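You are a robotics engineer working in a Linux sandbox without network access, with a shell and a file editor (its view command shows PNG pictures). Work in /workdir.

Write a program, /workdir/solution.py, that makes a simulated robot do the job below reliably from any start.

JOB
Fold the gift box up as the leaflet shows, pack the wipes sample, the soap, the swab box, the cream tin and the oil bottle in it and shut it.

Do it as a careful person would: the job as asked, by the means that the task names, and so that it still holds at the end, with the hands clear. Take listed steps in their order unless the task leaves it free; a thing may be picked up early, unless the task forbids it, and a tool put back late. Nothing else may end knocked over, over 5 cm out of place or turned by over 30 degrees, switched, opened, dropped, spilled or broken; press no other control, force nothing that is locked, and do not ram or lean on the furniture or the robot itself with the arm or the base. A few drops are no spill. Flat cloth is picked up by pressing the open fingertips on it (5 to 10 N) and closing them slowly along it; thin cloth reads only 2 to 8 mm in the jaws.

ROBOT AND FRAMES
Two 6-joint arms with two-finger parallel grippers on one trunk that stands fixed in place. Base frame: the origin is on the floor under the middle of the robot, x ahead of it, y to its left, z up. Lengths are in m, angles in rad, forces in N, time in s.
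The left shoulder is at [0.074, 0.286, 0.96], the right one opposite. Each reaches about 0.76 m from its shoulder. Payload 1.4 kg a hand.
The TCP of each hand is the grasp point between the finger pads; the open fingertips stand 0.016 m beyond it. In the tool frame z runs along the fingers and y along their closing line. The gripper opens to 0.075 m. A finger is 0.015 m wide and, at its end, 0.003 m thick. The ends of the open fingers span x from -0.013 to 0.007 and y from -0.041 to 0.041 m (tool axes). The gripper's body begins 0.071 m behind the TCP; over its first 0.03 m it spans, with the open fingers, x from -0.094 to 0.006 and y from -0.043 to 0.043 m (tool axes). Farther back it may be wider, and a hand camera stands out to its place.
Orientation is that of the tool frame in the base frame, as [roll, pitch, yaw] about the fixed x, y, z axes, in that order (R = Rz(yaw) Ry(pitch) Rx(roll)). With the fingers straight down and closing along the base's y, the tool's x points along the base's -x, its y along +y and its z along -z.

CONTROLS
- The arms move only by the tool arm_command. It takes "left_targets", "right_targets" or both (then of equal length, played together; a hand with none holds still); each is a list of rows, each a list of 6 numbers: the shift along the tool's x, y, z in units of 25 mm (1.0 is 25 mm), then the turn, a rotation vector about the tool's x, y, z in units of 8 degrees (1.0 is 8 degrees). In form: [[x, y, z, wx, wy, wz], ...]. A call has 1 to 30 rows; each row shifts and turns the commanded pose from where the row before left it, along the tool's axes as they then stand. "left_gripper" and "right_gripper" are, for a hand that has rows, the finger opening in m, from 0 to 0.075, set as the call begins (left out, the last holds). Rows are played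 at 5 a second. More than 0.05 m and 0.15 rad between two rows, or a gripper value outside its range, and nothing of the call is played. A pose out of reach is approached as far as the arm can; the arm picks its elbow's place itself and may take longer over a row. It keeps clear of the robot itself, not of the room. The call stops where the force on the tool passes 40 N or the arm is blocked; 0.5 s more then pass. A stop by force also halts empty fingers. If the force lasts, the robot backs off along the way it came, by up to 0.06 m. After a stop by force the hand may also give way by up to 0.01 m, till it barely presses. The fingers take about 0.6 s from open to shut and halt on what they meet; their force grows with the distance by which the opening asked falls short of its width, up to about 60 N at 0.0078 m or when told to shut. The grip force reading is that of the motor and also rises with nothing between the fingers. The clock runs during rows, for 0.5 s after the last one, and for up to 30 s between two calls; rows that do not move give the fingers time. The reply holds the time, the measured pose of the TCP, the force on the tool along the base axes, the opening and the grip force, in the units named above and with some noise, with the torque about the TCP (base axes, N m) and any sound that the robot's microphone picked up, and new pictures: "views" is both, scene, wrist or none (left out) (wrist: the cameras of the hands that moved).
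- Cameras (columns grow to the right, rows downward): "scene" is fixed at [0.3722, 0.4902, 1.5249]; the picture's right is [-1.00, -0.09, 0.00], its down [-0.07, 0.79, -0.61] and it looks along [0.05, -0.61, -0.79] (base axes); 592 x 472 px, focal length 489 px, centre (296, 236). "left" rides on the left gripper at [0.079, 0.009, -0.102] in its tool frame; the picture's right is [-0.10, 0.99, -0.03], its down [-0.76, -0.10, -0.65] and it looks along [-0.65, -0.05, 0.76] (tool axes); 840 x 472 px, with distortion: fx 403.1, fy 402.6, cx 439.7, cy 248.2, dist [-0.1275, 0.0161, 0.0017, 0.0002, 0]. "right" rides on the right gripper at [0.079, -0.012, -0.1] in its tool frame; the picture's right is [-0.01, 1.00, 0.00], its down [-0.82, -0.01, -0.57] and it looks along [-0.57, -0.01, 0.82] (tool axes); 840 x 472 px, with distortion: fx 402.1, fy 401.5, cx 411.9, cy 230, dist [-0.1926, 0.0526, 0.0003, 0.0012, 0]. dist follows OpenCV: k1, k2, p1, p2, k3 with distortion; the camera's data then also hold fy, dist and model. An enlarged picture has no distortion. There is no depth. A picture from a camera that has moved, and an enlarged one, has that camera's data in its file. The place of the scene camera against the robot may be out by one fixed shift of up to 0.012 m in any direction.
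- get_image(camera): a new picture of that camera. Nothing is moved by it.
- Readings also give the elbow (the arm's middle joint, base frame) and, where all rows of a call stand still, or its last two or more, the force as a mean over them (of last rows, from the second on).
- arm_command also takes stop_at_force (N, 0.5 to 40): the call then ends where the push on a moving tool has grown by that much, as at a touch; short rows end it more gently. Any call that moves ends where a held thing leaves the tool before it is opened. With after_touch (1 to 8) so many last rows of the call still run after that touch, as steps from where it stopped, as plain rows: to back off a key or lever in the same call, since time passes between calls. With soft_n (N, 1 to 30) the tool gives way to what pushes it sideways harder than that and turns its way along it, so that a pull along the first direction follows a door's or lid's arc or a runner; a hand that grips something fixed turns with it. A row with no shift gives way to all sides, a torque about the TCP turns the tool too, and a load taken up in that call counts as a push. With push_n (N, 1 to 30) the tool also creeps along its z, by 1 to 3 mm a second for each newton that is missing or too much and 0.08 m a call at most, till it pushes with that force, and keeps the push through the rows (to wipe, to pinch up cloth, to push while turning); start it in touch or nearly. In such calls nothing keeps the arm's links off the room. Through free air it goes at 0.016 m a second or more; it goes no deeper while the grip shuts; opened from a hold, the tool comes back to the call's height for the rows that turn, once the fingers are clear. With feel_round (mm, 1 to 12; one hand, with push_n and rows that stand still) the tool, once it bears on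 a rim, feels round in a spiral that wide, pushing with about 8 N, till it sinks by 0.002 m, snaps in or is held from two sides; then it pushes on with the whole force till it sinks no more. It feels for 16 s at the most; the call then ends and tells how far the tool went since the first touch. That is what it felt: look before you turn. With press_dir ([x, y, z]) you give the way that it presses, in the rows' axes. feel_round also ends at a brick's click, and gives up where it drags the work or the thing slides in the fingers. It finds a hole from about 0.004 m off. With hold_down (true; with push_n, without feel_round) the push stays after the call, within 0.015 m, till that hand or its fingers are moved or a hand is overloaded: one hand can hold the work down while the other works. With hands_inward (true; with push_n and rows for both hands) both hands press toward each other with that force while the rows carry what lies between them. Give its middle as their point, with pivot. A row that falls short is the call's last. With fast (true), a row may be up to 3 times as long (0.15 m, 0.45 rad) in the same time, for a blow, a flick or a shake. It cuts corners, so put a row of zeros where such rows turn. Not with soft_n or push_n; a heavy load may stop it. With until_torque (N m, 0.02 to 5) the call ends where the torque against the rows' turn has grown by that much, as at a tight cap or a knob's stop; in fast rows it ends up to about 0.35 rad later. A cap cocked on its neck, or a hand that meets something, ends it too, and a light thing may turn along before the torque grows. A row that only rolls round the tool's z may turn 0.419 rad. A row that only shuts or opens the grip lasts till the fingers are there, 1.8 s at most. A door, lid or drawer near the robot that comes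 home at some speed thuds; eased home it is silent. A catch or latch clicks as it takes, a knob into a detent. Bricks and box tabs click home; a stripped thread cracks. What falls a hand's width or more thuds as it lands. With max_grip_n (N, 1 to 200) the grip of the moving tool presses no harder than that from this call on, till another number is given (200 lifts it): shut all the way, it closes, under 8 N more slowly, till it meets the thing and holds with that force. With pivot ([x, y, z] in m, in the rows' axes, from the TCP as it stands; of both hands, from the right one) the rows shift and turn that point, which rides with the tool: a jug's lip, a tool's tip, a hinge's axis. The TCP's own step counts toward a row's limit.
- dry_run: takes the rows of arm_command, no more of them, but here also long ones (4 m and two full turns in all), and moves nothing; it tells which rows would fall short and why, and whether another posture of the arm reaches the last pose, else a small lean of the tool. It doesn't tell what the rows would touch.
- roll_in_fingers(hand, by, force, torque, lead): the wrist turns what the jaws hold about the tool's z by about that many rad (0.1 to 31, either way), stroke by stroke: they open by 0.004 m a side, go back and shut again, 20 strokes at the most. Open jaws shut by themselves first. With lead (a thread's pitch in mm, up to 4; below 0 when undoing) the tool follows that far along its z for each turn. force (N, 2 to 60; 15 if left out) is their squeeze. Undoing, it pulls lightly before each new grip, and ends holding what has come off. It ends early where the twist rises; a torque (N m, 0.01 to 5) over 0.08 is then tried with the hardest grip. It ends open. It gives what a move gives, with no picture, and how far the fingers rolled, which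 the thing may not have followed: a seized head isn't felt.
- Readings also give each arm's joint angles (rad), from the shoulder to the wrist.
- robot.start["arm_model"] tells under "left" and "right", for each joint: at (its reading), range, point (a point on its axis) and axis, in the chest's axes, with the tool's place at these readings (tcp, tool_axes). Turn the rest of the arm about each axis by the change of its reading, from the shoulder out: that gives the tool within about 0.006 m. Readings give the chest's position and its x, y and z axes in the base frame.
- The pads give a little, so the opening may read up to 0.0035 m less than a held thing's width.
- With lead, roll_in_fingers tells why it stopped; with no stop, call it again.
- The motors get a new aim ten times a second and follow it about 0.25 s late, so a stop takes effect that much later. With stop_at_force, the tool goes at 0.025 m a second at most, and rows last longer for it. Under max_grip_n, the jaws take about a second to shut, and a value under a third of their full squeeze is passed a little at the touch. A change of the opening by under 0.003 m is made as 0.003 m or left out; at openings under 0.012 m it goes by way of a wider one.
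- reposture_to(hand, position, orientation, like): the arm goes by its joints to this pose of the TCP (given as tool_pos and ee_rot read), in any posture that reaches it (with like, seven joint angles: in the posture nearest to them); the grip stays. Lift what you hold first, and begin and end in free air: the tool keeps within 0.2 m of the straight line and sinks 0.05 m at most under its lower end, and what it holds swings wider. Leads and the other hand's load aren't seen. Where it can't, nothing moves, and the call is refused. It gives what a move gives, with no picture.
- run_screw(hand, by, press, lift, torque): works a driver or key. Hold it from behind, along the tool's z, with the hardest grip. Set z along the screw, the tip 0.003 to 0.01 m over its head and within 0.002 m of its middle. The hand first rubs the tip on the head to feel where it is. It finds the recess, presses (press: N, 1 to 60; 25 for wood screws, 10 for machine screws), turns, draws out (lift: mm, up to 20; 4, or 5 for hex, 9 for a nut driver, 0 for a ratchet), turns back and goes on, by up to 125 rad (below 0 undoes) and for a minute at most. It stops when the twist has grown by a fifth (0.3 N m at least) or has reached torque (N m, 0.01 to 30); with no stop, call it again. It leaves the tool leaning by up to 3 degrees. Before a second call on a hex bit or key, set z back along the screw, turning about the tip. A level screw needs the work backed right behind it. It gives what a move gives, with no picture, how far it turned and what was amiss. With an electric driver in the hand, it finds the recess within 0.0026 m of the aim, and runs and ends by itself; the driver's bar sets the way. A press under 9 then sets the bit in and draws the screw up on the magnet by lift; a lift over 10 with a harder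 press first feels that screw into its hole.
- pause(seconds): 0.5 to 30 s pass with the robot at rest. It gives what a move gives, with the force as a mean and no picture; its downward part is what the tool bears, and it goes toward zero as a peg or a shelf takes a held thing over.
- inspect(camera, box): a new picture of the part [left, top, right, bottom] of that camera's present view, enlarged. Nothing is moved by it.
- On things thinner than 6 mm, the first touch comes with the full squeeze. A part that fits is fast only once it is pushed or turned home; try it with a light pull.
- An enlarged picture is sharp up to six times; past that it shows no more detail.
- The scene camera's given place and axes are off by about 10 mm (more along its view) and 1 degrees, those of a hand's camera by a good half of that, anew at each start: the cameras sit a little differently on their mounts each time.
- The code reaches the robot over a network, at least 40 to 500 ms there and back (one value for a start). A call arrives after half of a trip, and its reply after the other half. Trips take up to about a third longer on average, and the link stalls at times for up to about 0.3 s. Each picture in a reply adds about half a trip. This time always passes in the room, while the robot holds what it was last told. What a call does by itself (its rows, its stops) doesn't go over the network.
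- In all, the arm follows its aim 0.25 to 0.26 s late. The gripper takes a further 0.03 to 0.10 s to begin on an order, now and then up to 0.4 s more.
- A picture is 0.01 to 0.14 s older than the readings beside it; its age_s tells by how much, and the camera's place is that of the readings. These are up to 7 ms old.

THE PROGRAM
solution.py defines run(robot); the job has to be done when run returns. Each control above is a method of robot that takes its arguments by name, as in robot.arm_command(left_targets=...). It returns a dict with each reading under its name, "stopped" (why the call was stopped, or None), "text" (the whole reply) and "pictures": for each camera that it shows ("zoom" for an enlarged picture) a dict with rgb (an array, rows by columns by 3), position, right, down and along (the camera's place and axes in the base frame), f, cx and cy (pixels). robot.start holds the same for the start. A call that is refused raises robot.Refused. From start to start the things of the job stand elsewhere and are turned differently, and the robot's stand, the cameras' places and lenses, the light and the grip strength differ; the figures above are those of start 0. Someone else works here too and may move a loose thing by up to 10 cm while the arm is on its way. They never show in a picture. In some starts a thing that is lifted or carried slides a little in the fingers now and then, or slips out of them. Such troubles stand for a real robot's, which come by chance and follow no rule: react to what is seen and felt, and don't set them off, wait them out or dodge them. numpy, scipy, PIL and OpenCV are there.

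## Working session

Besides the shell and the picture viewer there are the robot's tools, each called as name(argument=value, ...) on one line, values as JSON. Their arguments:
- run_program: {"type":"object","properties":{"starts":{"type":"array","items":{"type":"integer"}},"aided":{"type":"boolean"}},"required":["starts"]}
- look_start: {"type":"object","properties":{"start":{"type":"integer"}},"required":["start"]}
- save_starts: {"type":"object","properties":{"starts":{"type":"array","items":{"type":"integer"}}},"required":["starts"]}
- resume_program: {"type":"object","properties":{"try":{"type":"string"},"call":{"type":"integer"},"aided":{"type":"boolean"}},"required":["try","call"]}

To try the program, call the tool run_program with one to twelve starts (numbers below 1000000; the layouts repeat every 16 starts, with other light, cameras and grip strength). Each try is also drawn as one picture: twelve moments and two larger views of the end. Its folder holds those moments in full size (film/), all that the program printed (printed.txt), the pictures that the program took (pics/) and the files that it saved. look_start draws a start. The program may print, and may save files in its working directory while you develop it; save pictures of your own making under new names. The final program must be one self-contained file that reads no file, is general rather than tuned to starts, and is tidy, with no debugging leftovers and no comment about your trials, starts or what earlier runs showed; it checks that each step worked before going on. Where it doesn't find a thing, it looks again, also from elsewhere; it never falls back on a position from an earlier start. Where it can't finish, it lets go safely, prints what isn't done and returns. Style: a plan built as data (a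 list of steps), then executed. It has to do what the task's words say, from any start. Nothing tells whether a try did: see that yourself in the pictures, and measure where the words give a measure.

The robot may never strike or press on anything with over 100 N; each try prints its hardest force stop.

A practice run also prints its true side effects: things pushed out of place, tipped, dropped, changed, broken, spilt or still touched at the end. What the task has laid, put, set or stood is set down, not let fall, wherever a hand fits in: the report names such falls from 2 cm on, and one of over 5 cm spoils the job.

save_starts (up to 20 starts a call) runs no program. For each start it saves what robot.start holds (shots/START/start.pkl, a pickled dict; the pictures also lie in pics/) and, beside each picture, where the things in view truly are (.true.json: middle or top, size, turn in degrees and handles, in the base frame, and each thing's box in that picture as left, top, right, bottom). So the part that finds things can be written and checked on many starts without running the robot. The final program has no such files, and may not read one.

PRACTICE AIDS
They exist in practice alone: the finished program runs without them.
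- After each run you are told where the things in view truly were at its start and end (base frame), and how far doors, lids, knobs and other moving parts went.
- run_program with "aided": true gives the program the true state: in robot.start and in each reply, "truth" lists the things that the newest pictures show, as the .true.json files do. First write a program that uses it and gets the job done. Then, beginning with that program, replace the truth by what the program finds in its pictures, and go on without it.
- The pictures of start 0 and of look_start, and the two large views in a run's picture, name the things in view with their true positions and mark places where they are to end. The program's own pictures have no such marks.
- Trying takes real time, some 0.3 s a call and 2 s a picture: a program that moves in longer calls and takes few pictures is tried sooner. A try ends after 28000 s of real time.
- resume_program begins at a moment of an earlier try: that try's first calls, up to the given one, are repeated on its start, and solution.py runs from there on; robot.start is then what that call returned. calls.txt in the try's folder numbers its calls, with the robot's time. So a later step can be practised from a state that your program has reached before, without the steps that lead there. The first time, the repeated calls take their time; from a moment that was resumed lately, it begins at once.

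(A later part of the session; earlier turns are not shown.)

```bash
cd /workdir && wc -l src/*.py && cat dev/again.py
```

```text
   124 src/a_geom.py
   203 src/b_arm.py
   123 src/c_box.py
   167 src/d_view.py
   204 src/e_room.py
   197 src/ef_track.py
    80 src/eg_gifts.py
   430 src/f_ops.py
   191 src/g_job.py
   212 src/gg_watch.py
   351 src/h_plan.py
   165 src/i_steps.py
  2447 total
import sys; sys.path.insert(0,'/workdir/dev')
from rebuild import *
def taken_up(robot,run,n,cls=Dev):
    w=rebuilt(run); w.__class__=cls; t=Tap(robot,n); t.start=t.pause(seconds=.5); w.driver=Driver(t); w.driver.stay(HANDS); w.views=w.sightings=[]; w._last={}
    w.scene0=View(pickle.load(open(f"/workdir/shots/{run.split('start')[1]}/start.pkl",'rb'))['pictures']['scene'])
    b=next(x for f in glob.glob(f"/workdir/shots/{run.split('start')[1]}/pics/*.true.json") for x in (lambda j:j if isinstance(j,list) else j['things'])(json.load(open(f))) if x['name']=='gift box')
    w.fix=at(*w.place[:2])@rz(w.place[2])@inv(at(b['centre'][0]*1000,b['centre'][1]*1000)@rz(w.place[2]))
    return w
def packed(w):
    w.gifts={n:place_of(w.box@at(*g.slot[:2])@rz(g.slot[2])) for n,g in GIFTS.items()}; w.driver.clicks=2
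def run(robot):
    w=taken_up(robot,'115_start168',947); w.place,w.angles=pickle.load(open('/tmp/s168.pkl','rb')); packed(w); w.sides=HANDS
    w.driver.robot.get_image(camera='scene'); save(w)
    steps=[s for s in plan_of(w) if s.part=='lid']
    for _ in range(2):
        step=pending(w,steps)
        if step: w.attempt(step)
```

```bash
cd /workdir && cat src/f_ops.py
```

```text
# ---------------------------------------------------------------- knacks
# A knack is a list of moves in the box's frame. `spin` (0 or 180) tells which way round the hand is.

@dataclass
class Key:
    """A pose of the hand and the load that it exerts; the force acts at `point`, else between the fingertips."""
    pose: np.ndarray
    force: tuple = (0, 0, 0)
    moment: tuple = (0, 0, 0)
    point: tuple = None

    def placed(self, frame):
        lever = np.zeros(3) if self.point is None else self.point - self.pose[:3, 3]
        return Key(frame @ self.pose, frame[:3, :3] @ self.force, frame[:3, :3] @ (self.moment + np.cross(lever, self.force)))


@dataclass
class Move:
    """Keys for one call, left out where `unless` says so. Afterward the opening lies within `holds` and `check` is met.

    The move may `arrive` from afar, end `exactly` in free air, hold `loosely`, end early where the card `snaps` over,
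    or end in a grip that `locates` the box.
    """
    hand: str
    frame: np.ndarray
    keys: list
    opening: float = None
    squeeze: float = 200
    stride: float = 20
    swing: float = 5.7
    wait: float = 0
    holds: tuple = None
    loosely: bool = False
    exactly: bool = False
    snaps: bool = False
    locates: bool = False
    arrive: bool = False
    unless: callable = None
    check: callable = None
    together: 'Move' = None

    def __post_init__(self):
        self.keys, self.frame = [key.placed(self.frame) for key in self.keys], at()


def down(force):
    return 0, 0, -force


def inward(moment):
    """The moment that folds a panel, in the frame of its crease."""
    return 0, -moment, 0


def ramp(value, full):
    return float(np.clip(value / full, 0, 1))


def arrive(hand, frame, pose, opening):
    return Move(hand, frame, [Key(pose)], opening, arrive=True)


def reach_in(hand, pose, opening, start=52, exactly=False):
    """Moves that bring the hand to a pose along its fingers, slowly at the end."""
    keys = [Key(at(z=z)) for z in (38, 28, 20, 13, 7, 3, 0) + (0, 0, 0) * exactly]
    return [arrive(hand, pose, at(z=start), opening), Move(hand, pose, keys, exactly=exactly)]


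def along_crease(name, x, y):
    """Where along a panel's crease this point of the flat blank lies."""
    return carry(FROM_CREASE[name], [[x, y, 0]])[0, 1]


def breadth(name, angles=FLAT):
    """How far a panel reaches from its crease, with all that is in line with it."""
    names = [name]
    for other in FLAT:
        if PANELS[other].parent in names and angles[other] < 25:
            names.append(other)
    return max(carry(FROM_CREASE[name], PANEL_POINTS[other])[:, 0].max() for other in names)


def resistance(bend):
    """The share of its greatest moment with which a crease resists."""
    return np.interp(bend, [0, 15, 45, 90], [0, 1, .85, .6])


def nip_ear(angles, ear, hand, spin):
    """Bends a flat ear up: one fingertip stands behind its crease, the other finger rolls its edge up."""
    behind, press, top = 11, 21, 34
    span = behind + breadth(ear)
    frame = crease(ear, angles) @ at(y=along_crease(ear, np.sign(PANELS[ear].hinge[0]) * (148 if 'back' in ear else 142), 0))
    stand = (-behind, 0, HALF_BOARD)

    def key(lean, opening, rise=0, force=0, moment=0):
        pose = at(z=rise) @ at(*stand) @ ry(lean) @ at(opening / 2 + 1) @ rz(spin)
        return Key(pose, (-.27 * force, 0, -force), inward(moment), stand)

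    landing = ((13, 0), (6, 0), (2.5, 0), (0, 2), (0, 6), (0, 11), (0, 16), (0, press))
    return [
        arrive(hand, frame, key(3, span + 5, 35).pose, span + 5),
        Move(hand, frame, [key(3.6, span + 5, *step) for step in landing]),
        Move(hand, frame, [key(3.6, span - 2, 0, press)] * 6, opening=0, squeeze=16),
        Move(hand, frame, [key(-lean, span - 2, 0, press, 120 * ramp(lean, 15)) for lean in (8, 16, 24, top)], swing=1.2, holds=(45, 72)),
        Move(hand, frame, [key(-top, span - 2, *step) for step in (*landing[::-1], (45, 0))], opening=75)]


def lever_side(angles, ear, hand, spin, tilt, top=64):
    """Starts a side wall's fold, holding its raised ear by the edges.

    It lets go while the side is still steep, or the inner fingertip would open into the slit beside the ear and stick there.
    """
    side = PANELS[ear].parent
    frame = crease(side) @ at(y=along_crease(side, 0, np.sign(PANELS[ear].hinge[1]) * (35 + breadth(ear))))

    def key(angle, load=0, out=0):
        pose = at(z=5 * ramp(angle, 16)) @ ry(-angle) @ at(23.3, 0, 2.8 + abs(tilt) / 20 + out) @ rz(spin) @ rx(-tilt)
        return Key(pose, down(.5 * load), inward(220 * load))

    release = .68 * top
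    return [
        *reach_in(hand, frame @ key(0, 0, -2.5).pose, 56),
        Move(hand, frame, [key(0)] * 5, opening=0, squeeze=22, holds=(33, 44)),
        Move(hand, frame, [key(angle, ramp(angle + 4, 20)) for angle in np.linspace(0, top, 13)], swing=3, wait=4),
        Move(hand, frame, [key(top + (release - top) * ease, 1 - .6 * ease) for ease in np.linspace(.25, 1, 4)]),
        Move(hand, frame, [key(release, 0, out) for out in (1, 2, 3, 22)] + [key(0, 0, 30), key(0, 0, 55)], opening=48)]


def clamp_over(angles, name, hand, spin, lean, tilt, goal, moment, press, wait, depth=8, squeeze=55, exactly=False):
    """Straddles a half-raised panel, shuts the fingers on its faces and leans it inward."""
    frame = crease(name, angles)
    raised = atan2(frame[2, 0], frame[2, 2])
    frame, start = frame @ ry(raised), angles[name] + raised
    lean = min(lean, 90 - start)
    outer = breadth(name) * cos(lean + start) + 9
    depth = max(depth, ((outer + 3) * sin(lean) + 1.5 - frame[2, 3]) / cos(lean)) + abs(tilt) / 9
    grip = breadth(name) * (1 - sin(lean + start)) + depth
    inner = depth * cos(lean + start) / sin(lean + start) - 11
    astride = ry(lean) @ at((outer + inner) / 2, 0, depth) @ rz(spin) @ rx(-tilt)

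    def key(angle, share=1, out=0):
        load = share * resistance(angle - start)
        return Key(ry(-angle) @ at(grip + out) @ ry(90) @ rz(spin) @ rx(-tilt), down(press * load), inward(moment * load), (0, 0, 0))

    return [
        *reach_in(hand, frame @ astride, outer - inner, breadth(name) + 15, exactly),
        Move(hand, frame, [key(90 - lean, 0)] * (9 if exactly else 4) + [key(90 - lean)], opening=0, squeeze=squeeze, stride=4, holds=(.8, 9)),
        Move(hand, frame, [key(angle) for angle in np.linspace(90 - lean, goal, 12)], wait=wait, loosely=True),
        Move(hand, frame, [key(goal - 30 * ease, 1 - ease) for ease in (.25, .5, .75, 1)], loosely=True),
        Move(hand, frame, [key(goal - 30, 0)] * 2 + [key(goal - 30, 0, 60)], opening=25)]


def sweep_over(angles, name, hand, spin, tilt, goal, wait):
    """Creases a half-raised panel of the lid: one fingertip stands on the lid, the other lays the panel over."""
    frame, stand = crease(name), np.array([-50, 0, HALF_BOARD])

    def step(angle, loads, wait=0, lead=0):
        x, _, z = carry(ry(-angle), [[27, 0, -HALF_BOARD]])[0] - stand
        opening = np.hypot(x, z) - 1
        pose = at(*stand) @ ry(-atan2(z, x)) @ at(opening / 2 + 1, 0, abs(tilt) / 9) @ rz(spin) @ rx(-tilt)
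        return Move(hand, frame, [Key(at(z=rise) @ pose, (-lead, 0, -force)) for rise, force in loads], opening, stride=10, wait=wait)

    above = step(30, [(crease(name, angles)[2, 3] + 55, 0)])
    return [
        arrive(hand, at(), above.keys[0].pose, above.opening),
        step(30, [(7, 0), (2, 0), (0, 3), (0, 18)]),
        *(step(angle, [(0, 18)], lead=4) for angle in (55, 70, 84, 97, 110, 123, 138)),
        step(goal, [(0, 18)] * 2, wait, 2),
        step(125, [(0, 8)] * 2),
        step(80, [(0, 3), (0, 0), (above.keys[0].pose[2, 3], 0)])]


def leaning(heading, lean, spin):
    """The hand's turn when it leans toward this heading."""
    return rz(heading) @ ry(lean) @ rz(spin)


def hold_down(hand, spot, stance, press=16):
    """Presses on a spot of the box with shut fingers; the last move ends this."""
    frame = at(*spot)
    keys = [Key(at(z=rise) @ stance, down(force)) for rise, force in
            ((17, 0), (7, 0), (2, 0), (0, .2 * press), (0, .55 * press), (0, .8 * press), (0, press))]
    above = stance @ at(z=75)
    return [arrive(hand, frame, above, 0), Move(hand, frame, keys), Move(hand, frame, [keys[4], keys[2], Key(above)])]


def ear_grip(angles, ear, spin, angle, spare):
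    """The pose, in the frame of its crease, of a hand that holds an ear from above, `spare` farther out than need be."""
    upright = rx(-90 * np.sign(crease(ear, angles)[2, 1])) @ rz(90 + spin)
    reach, depth = (24, 7) if upright[0, 1] < 0 else (35, 4)
    return ry(-angle) @ at(reach + spare) @ upright @ at(z=spare / 2 - depth)


def twist_ear(angles, ear, hand, spin, goal=158, wait=16, press=3):
    """Takes the ear of a standing side by its faces, from above, and turns it inward."""
    frame, start = crease(ear, angles), angles[ear]

    def key(angle, load=0, rise=0):
        pose = ear_grip(angles, ear, spin, angle, 10) @ at(z=rise)
        return Key(pose, -frame[2, :3] * press * load, inward(130 * load), (0, 0, 0))

    back = max(start, .62 * goal) if goal > start else goal + 15
    return [
        *reach_in(hand, frame @ key(start).pose, 26),
        Move(hand, frame, [key(start)] * 3, opening=0, squeeze=40, holds=(.8, 6)),
        Move(hand, frame, [key(angle, ramp(angle - start, 20)) for angle in np.linspace(start, goal, 20)], swing=8.3, wait=wait, loosely=True),
        Move(hand, frame, [key(goal + (back - goal) * ease, 1 - ease) for ease in np.linspace(.125, 1, 8)], swing=8.3, loosely=True),
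        Move(hand, frame, [key(back)] * 2 + [key(back, 0, 55)], opening=22)]


def tip_box(angles, ear, hand, spin, top, wait=4):
    """Starts the fold of the front or back wall: holding an ear, it tips the box over that wall's crease."""
    hinge = crease('front wall' if 'front' in ear else 'back wall')
    grip = inv(hinge) @ crease(ear, angles) @ ear_grip(angles, ear, spin, angles[ear], 0)
    square = {**angles, PANELS[ear].parent: 85}
    held = inv(hinge) @ crease(ear, square) @ ear_grip(square, ear, spin, 85, 0)

    def key(angle, load):
        return Key(ry(angle) @ blend(grip, held, ramp(angle, 30)), down(9 * load), inward(-330 * load), (0, held[1, 3], 0))

    return [
        *reach_in(hand, hinge @ grip, 26),
        Move(hand, hinge, [Key(grip)] * 3, opening=0, holds=(.8, 6)),
        Move(hand, hinge, [key(angle, ramp(angle + 4, 20)) for angle in np.linspace(0, top, 13)], swing=4, wait=wait),
        Move(hand, hinge, [key(top * (1 - ease), max(0, 1 - 2 * ease)) for ease in np.linspace(.1, 1, 10)], swing=4),
        Move(hand, hinge, [Key(grip)] * 2 + [Key(grip @ at(z=55))], opening=22)]


SHUT_FINGERS = np.array([(side * np.interp(z, FINGER_HEIGHTS, FINGER_THICKNESS), 6 - share * finger_width(z), z)
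                         for z in range(0, 70, 2) for side in (-1, 1) for share in np.linspace(0, 1, 7)])


def push_on(angles, name, reach, stance, moment):
    """The key at which the shut fingers fold a panel by its outer face, their tips that far from its crease."""
    face = crease(name, angles) @ ry(-angles[name])
    cloud = SHUT_FINGERS @ (face[:3, :3].T @ stance[:3, :3]).T + [reach, 0, 0]
    cloud = cloud[(cloud[:, 0] > 0) & (cloud[:, 0] < breadth(name, angles))]
    touch = cloud[cloud[:, 2].argmax()]
    tip, point = carry(face, [[reach, 0, -HALF_BOARD - touch[2]], [*touch[:2], -HALF_BOARD]])
    pose = at(*tip) @ stance @ at(z=max(0, 9 - tip[2]) / stance[2, 2])
    return Key(pose, face[:3, 2] * moment / max(touch[0], .8 * reach), point=point)


def push_up(angles, name, hand, spin, veer, goal, reach, moment, wait):
    """Gets shut fingers under a wall and pushes it up, while the floor is held down."""
    heading = PANELS[name].heading + veer

    def key(angle, share):
        return push_on({**angles, name: angle}, name, reach, leaning(heading, 45, spin), moment * share * resistance(angle - angles[name]))

    keys = [key(angle, 1) for angle in np.linspace(np.clip(angles[name] - 8, 8, 60), goal, 20)]
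    entry = at(*rz(heading)[:3, 0] * 55) @ keys[0].pose
    back = [key(goal * (1 - .6 * ease), max(0, 1 - 1.3 * ease)) for ease in (.2, .4, .6, .8, 1)]
    return [
        arrive(hand, at(), at(z=60) @ entry, 0),
        Move(hand, at(), [Key(at(z=6) @ entry), *keys], wait=wait),
        Move(hand, at(), back + [Key(at(*crease(name)[:2, 0] * out, rise) @ back[-1].pose) for out, rise in ((15, 0), (50, 40))])]


def shut_lid(angles, hand, spin, tilt):
    """One finger pushes the lid over; the other gets behind the back wall and backs the box while the flap is tucked."""
    def key(wall, lid, moment=0, lean=45, backing=0, rise=0):
        face = crease('lid', {**FLAT, 'back wall': wall}) @ ry(-lid)
        tip = carry(face, [[66, 0, -HALF_BOARD - rise]])[0]
        return Key(at(*tip) @ leaning(90, lean, 0) @ at(38.5) @ rz(spin) @ rx(-tilt), face[:3, 2] * moment / 66 - [0, backing, 0], point=tip)

    start, ajar, backing = angles['back wall'], lid_ajar(angles), flap_moment(angles, FLAP_TUCKED) / 32
    spring, lean = np.interp(angles['lid'], (20, 50), (200, 120)), np.interp(ajar, (61, 71), (38, 33))
    entry = key(start - 14, angles['lid'])
    move = partial(Move, hand, at(), stride=8)
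    return [
        arrive(hand, at(), at(0, 70, 50) @ entry.pose, 75),
        move([entry] + [key(start + (90 - start) * share, angles['lid'] + 6 * share, 110 * share) for share in (0, .33, .67, 1)]
             + [key(90, lid, moment, backing=.7) for lid, moment in ((20, 300), (35, 270), (50, 240)) if lid > angles['lid'] + 10]
             + [key(90, ajar, spring, lean, (200 - spring) / 50)], wait=3),
        move([key(90, ajar, spring - 20, lean, backing)], exactly=True),
        move([key(90, 71, spring + 30, 33, backing), key(90, 81, 320, 27, backing)], stride=5, wait=.6, exactly=True),
        move([key(90, 83, 400, 26)]),
        move([key(90, 90, 450, 18), key(90, 90, 900, 15)], wait=20),
        move([key(90, 90, 200, 15), key(90, 90, 0, 12, rise=10), key(90, 90, 0, 12, rise=80)], stride=20)]


FLAP_TUCKED = 114


def lid_ajar(angles):
    """The lid's angle while its flap is bent: far enough from its rest to bear up against the fingers on the flap."""
    return float(np.clip(angles['lid'] + 14, 61, 66))


def flap_moment(angles, angle):
    return float(np.clip(4 * (angle - angles['flap']), 0, 140))


def tuck_flap(angles, hand, veer):
    """Steadies the front wall while the lid comes over, then bends the flap and leads it down inside that wall."""
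    def key(lid, flap, press=0):
        push = push_on({**FLAT, 'back wall': 90, 'lid': lid, 'flap': flap}, 'flap', 25, leaning(veer - 90, 25, 90), flap_moment(angles, flap))
        return replace(push, force=push.force + down(press))

    lids = lid_ajar(angles) + np.array([0, 0, 0, .5, 1, 1.5])
    arc = [key(lid, flap) for lid, flap in zip(lids, np.linspace(min(angles['flap'], 90) - 20, FLAP_TUCKED, len(lids)))]
    inside = key(80, FLAP_TUCKED, 2)
    move = partial(Move, hand, at())
    return [
        *hold_down(hand, (0, -49, 52), leaning(veer - 90, 50, 90), 13),
        move([Key(arc[0].pose @ at(z=30)), arc[0]]),
        move(arc[1:], stride=8, exactly=True),
        move([key(71, FLAP_TUCKED, 2), inside], stride=5, exactly=True),
        move([Key(at(0, -14, 2) @ inside.pose), Key(at(0, -60, 70) @ inside.pose)])]


def latched(job):
    return job.driver.clicks > 1


def seat_tabs(hand, spin, tilt):
    """Presses on the inner edge of the front wall's top, and again beside that if the tabs have not clicked home."""
    def key(rise, force=0, along=0):
        return Key(at(-6.5, along, 48 + rise) @ rx(-tilt) @ rz(spin), (-.12 * force, 0, -force))

    move = partial(Move, hand, crease('front wall'), stride=10)
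    return [
        arrive(hand, crease('front wall'), key(25).pose, 0),
        move([key(10)] * 3, exactly=True),
        move([key(4), key(0), key(0, 3), key(0, 22)], wait=5),
        *(move([key(0, 3, last), key(12, 0, last), key(12, 0, along), key(4, 0, along), key(0, 3, along), key(0, 24, along)],
               wait=4, unless=latched) for last, along in ((0, 20), (20, -20))),
        move([key(0, 3), key(20), key(50)], stride=16)]


def tuck_front(angles, hand, spin, last_spin, tilt):
    """Rolls the front wall up and over the ears, pinches the inner wall to it and strokes the tabs into their slots.

    The wall must not be pushed past upright: it would turn the ears in, and they would prop the inner wall.
    The press on the inner wall is eased as soon as it yields, or the finger would strike the floor.
    """
    def key(inside, height, opening=10, lean=0, push=0, press=0):
        tip = (-inside, 0, height)
        return Key(at(*tip) @ ry(lean) @ at(opening / 2) @ rz(spin) @ rx(-tilt), (-push, 0, -press), point=tip)

    def below(height):
        return lambda job: job.tips(hand)[2] < job.table + height

    def pinched(job):
        return job.driver.opening(hand) < 10

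    def presses(fastest):
        return [move([key(36, 30, 40, 13, -2, press)], stride=3 if i else 20, wait=1.5 if i else 4, snaps=True,
                     unless=lambda job, i=i: below(19)(job) or i and job.sunk > fastest) for i, press in enumerate(np.arange(11, 22, 1.2))]

    move = partial(Move, hand, crease('front wall'), stride=8, loosely=True)
    wide = 45 if angles['wall top'] + angles['inner wall'] < 85 else 60
    raising = [key(26 - out, 71 - out / 5, wide, 46, 3 * ramp(45 - out, 40)) for out in (65, 55, 45, 35, 25, 15, 7, 0)]
    low, high = key(8, 4), key(8, 24)
    bite = [move([low], wait=5, unless=pinched),
            move([key(20, 4, 28, 1, 0, 4)] * 3, 28, unless=pinched),
            move([key(14, 4, 18, 1, 0, 2)] * 2 + [key(8, 4, press=-4)] * 4, 0, wait=2, unless=pinched)]
    stroke = [move([key(8, 12)] * 2 + [key(8, 24, press=-4)] * 2 + [high], 13, unless=latched),
              move([high] * 4, 0, unless=latched),
              move([high] * 2, 6.5, unless=latched),
              move([key(8, 24, press=12)] + [key(8, 14, press=25)] * 8 + [key(8, 14)], unless=latched)]
    return [
        arrive(hand, crease('front wall'), key(-70, 90, wide, 46).pose, wide),
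        move([key(-55, 58, wide, 46)] * 3, stride=20, exactly=True),
        move(raising),
        move([key(31, 64, 45, 37, 1.5, 1.5), key(36, 55, 45, 27, .5, 4)], 45, swing=4),
        move([key(38, 45, 45, 20, -1, 7), key(38, 37, 45, 16, -1, 11)], stride=4, wait=1, check=below(42)),
        move([key(36, 30, 40, 13, -2, 10)], 40, stride=3, snaps=True),
        *presses(1.6), *presses(2.5), *presses(99),
        move([key(28, 15, 35, 10, 0, 6)] * 3, 34, 50, check=below(19)),
        move([key(25, 13, 28, 8, 0, 5)] * 3, 27, 50),
        move([key(19, 11, 21, 5, 0, 4)] * 3, 18, 50, holds=(7, 29)),
        move([key(26, 11, 28, 4, 0, 4)] * 2 + [key(26, 4, 28, 2, 0, 5)] * 3, 28),
        move([key(16, 4, 18, 1, 0, 2)] * 2 + [low] * 4, 0, wait=1.5),
        *bite * 3,
        move([low], holds=(6, 12), locates=True),
        *stroke * 3,
        move([key(8, 14)] * 2 + [key(8, 62)], 18, stride=20),
        *seat_tabs(hand, last_spin, tilt * cos(spin))]


def slide_box(angles, wall, hand, spin, y, tilt, way):
    """Takes a standing side from above and slides the box through the poses of the way."""
    grip = crease(wall) @ at(0, along_crease(wall, 0, y), 26) @ rz(spin) @ rx(-tilt)
    astride = at(*crease(wall)[:2, 0] * 38 * cos(angles[wall])) @ grip
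    return [
        *reach_in(hand, astride, 30),
        Move(hand, grip, [Key(at())] * 3, opening=0, squeeze=25, stride=5, holds=(.8, 14)),
        Move(hand, at(), [Key(pose @ grip) for pose in [*way, way[-1]]], stride=16, swing=4),
        Move(hand, way[-1] @ astride, [Key(at())] * 2 + [Key(at(z=55))], opening=30)]


def drag_blank(hand, y, spin, way):
    """Presses the open fingertips on the flat blank and drags it through the poses of the way."""
    stand = at(0, y, 2 * HALF_BOARD) @ rz(spin)
    pull = 3 * way[-1][:3, 3] / max(norm(way[-1][:3, 3]), 1) + down(6)
    return [
        *reach_in(hand, stand, 75),
        Move(hand, at(), [Key(stand, down(3)), Key(stand, down(6))] + [Key(pose @ stand, pull) for pose in [*way, way[-1]]], stride=12),
        Move(hand, way[-1] @ stand, [Key(at(), down(3)), Key(at()), Key(at(z=55))])]


def grasp_of(gift, spin, tilt, step):
    """The hand's pose at a gift; one open fingertip stands `step` higher than the other."""
    lean = np.degrees(np.arcsin(step / (gift.size[1] + 22)))
    return at(z=5 + abs(tilt) / 9 + abs(step) / 4) @ rz(90 + spin) @ ry(lean) @ rx(-tilt)


def drag_gift(gift, shift, hand, stance):
    """Presses the shut fingers on a gift and drags it by this shift; the frame has the table's axes."""
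    top = np.array([*shift / norm(shift) * -3, gift.size[2] + 2])
    start, end = (hold_down(hand, top + [*shift * share, 0], stance, 5) for share in (0, 1))
    return [*start[:2], Move(hand, at(*shift), [Key(at(*top) @ stance, (*shift / norm(shift) * 2, -5))], stride=10), end[2]]


def take(gift, hand, spin, tilt, step):
    grasp, width = grasp_of(gift, spin, tilt, step), gift.size[1]
    return [
        *reach_in(hand, grasp, width + 22, exactly=True),
        Move(hand, at(), [Key(grasp)] * 5, opening=0, squeeze=8, holds=gift.held),
        Move(hand, at(), [Key(at(z=65) @ grasp)], holds=gift.held)]


def put(gift, hand, spin, tilt, step=0, frame=at()):
    grasp, width = grasp_of(gift, spin, tilt, step), gift.size[1]
    return [
        Move(hand, frame, [Key(at(z=65) @ grasp)], holds=gift.held, arrive=True),
        Move(hand, frame, [Key(at(z=z) @ grasp) for z in (30, 18, 9, 4, 1)] + [Key(grasp, down(1.5))], holds=gift.held),
        Move(hand, frame, [Key(grasp)] * 3 + [Key(at(z=70) @ grasp)], opening=width + 6)]
```

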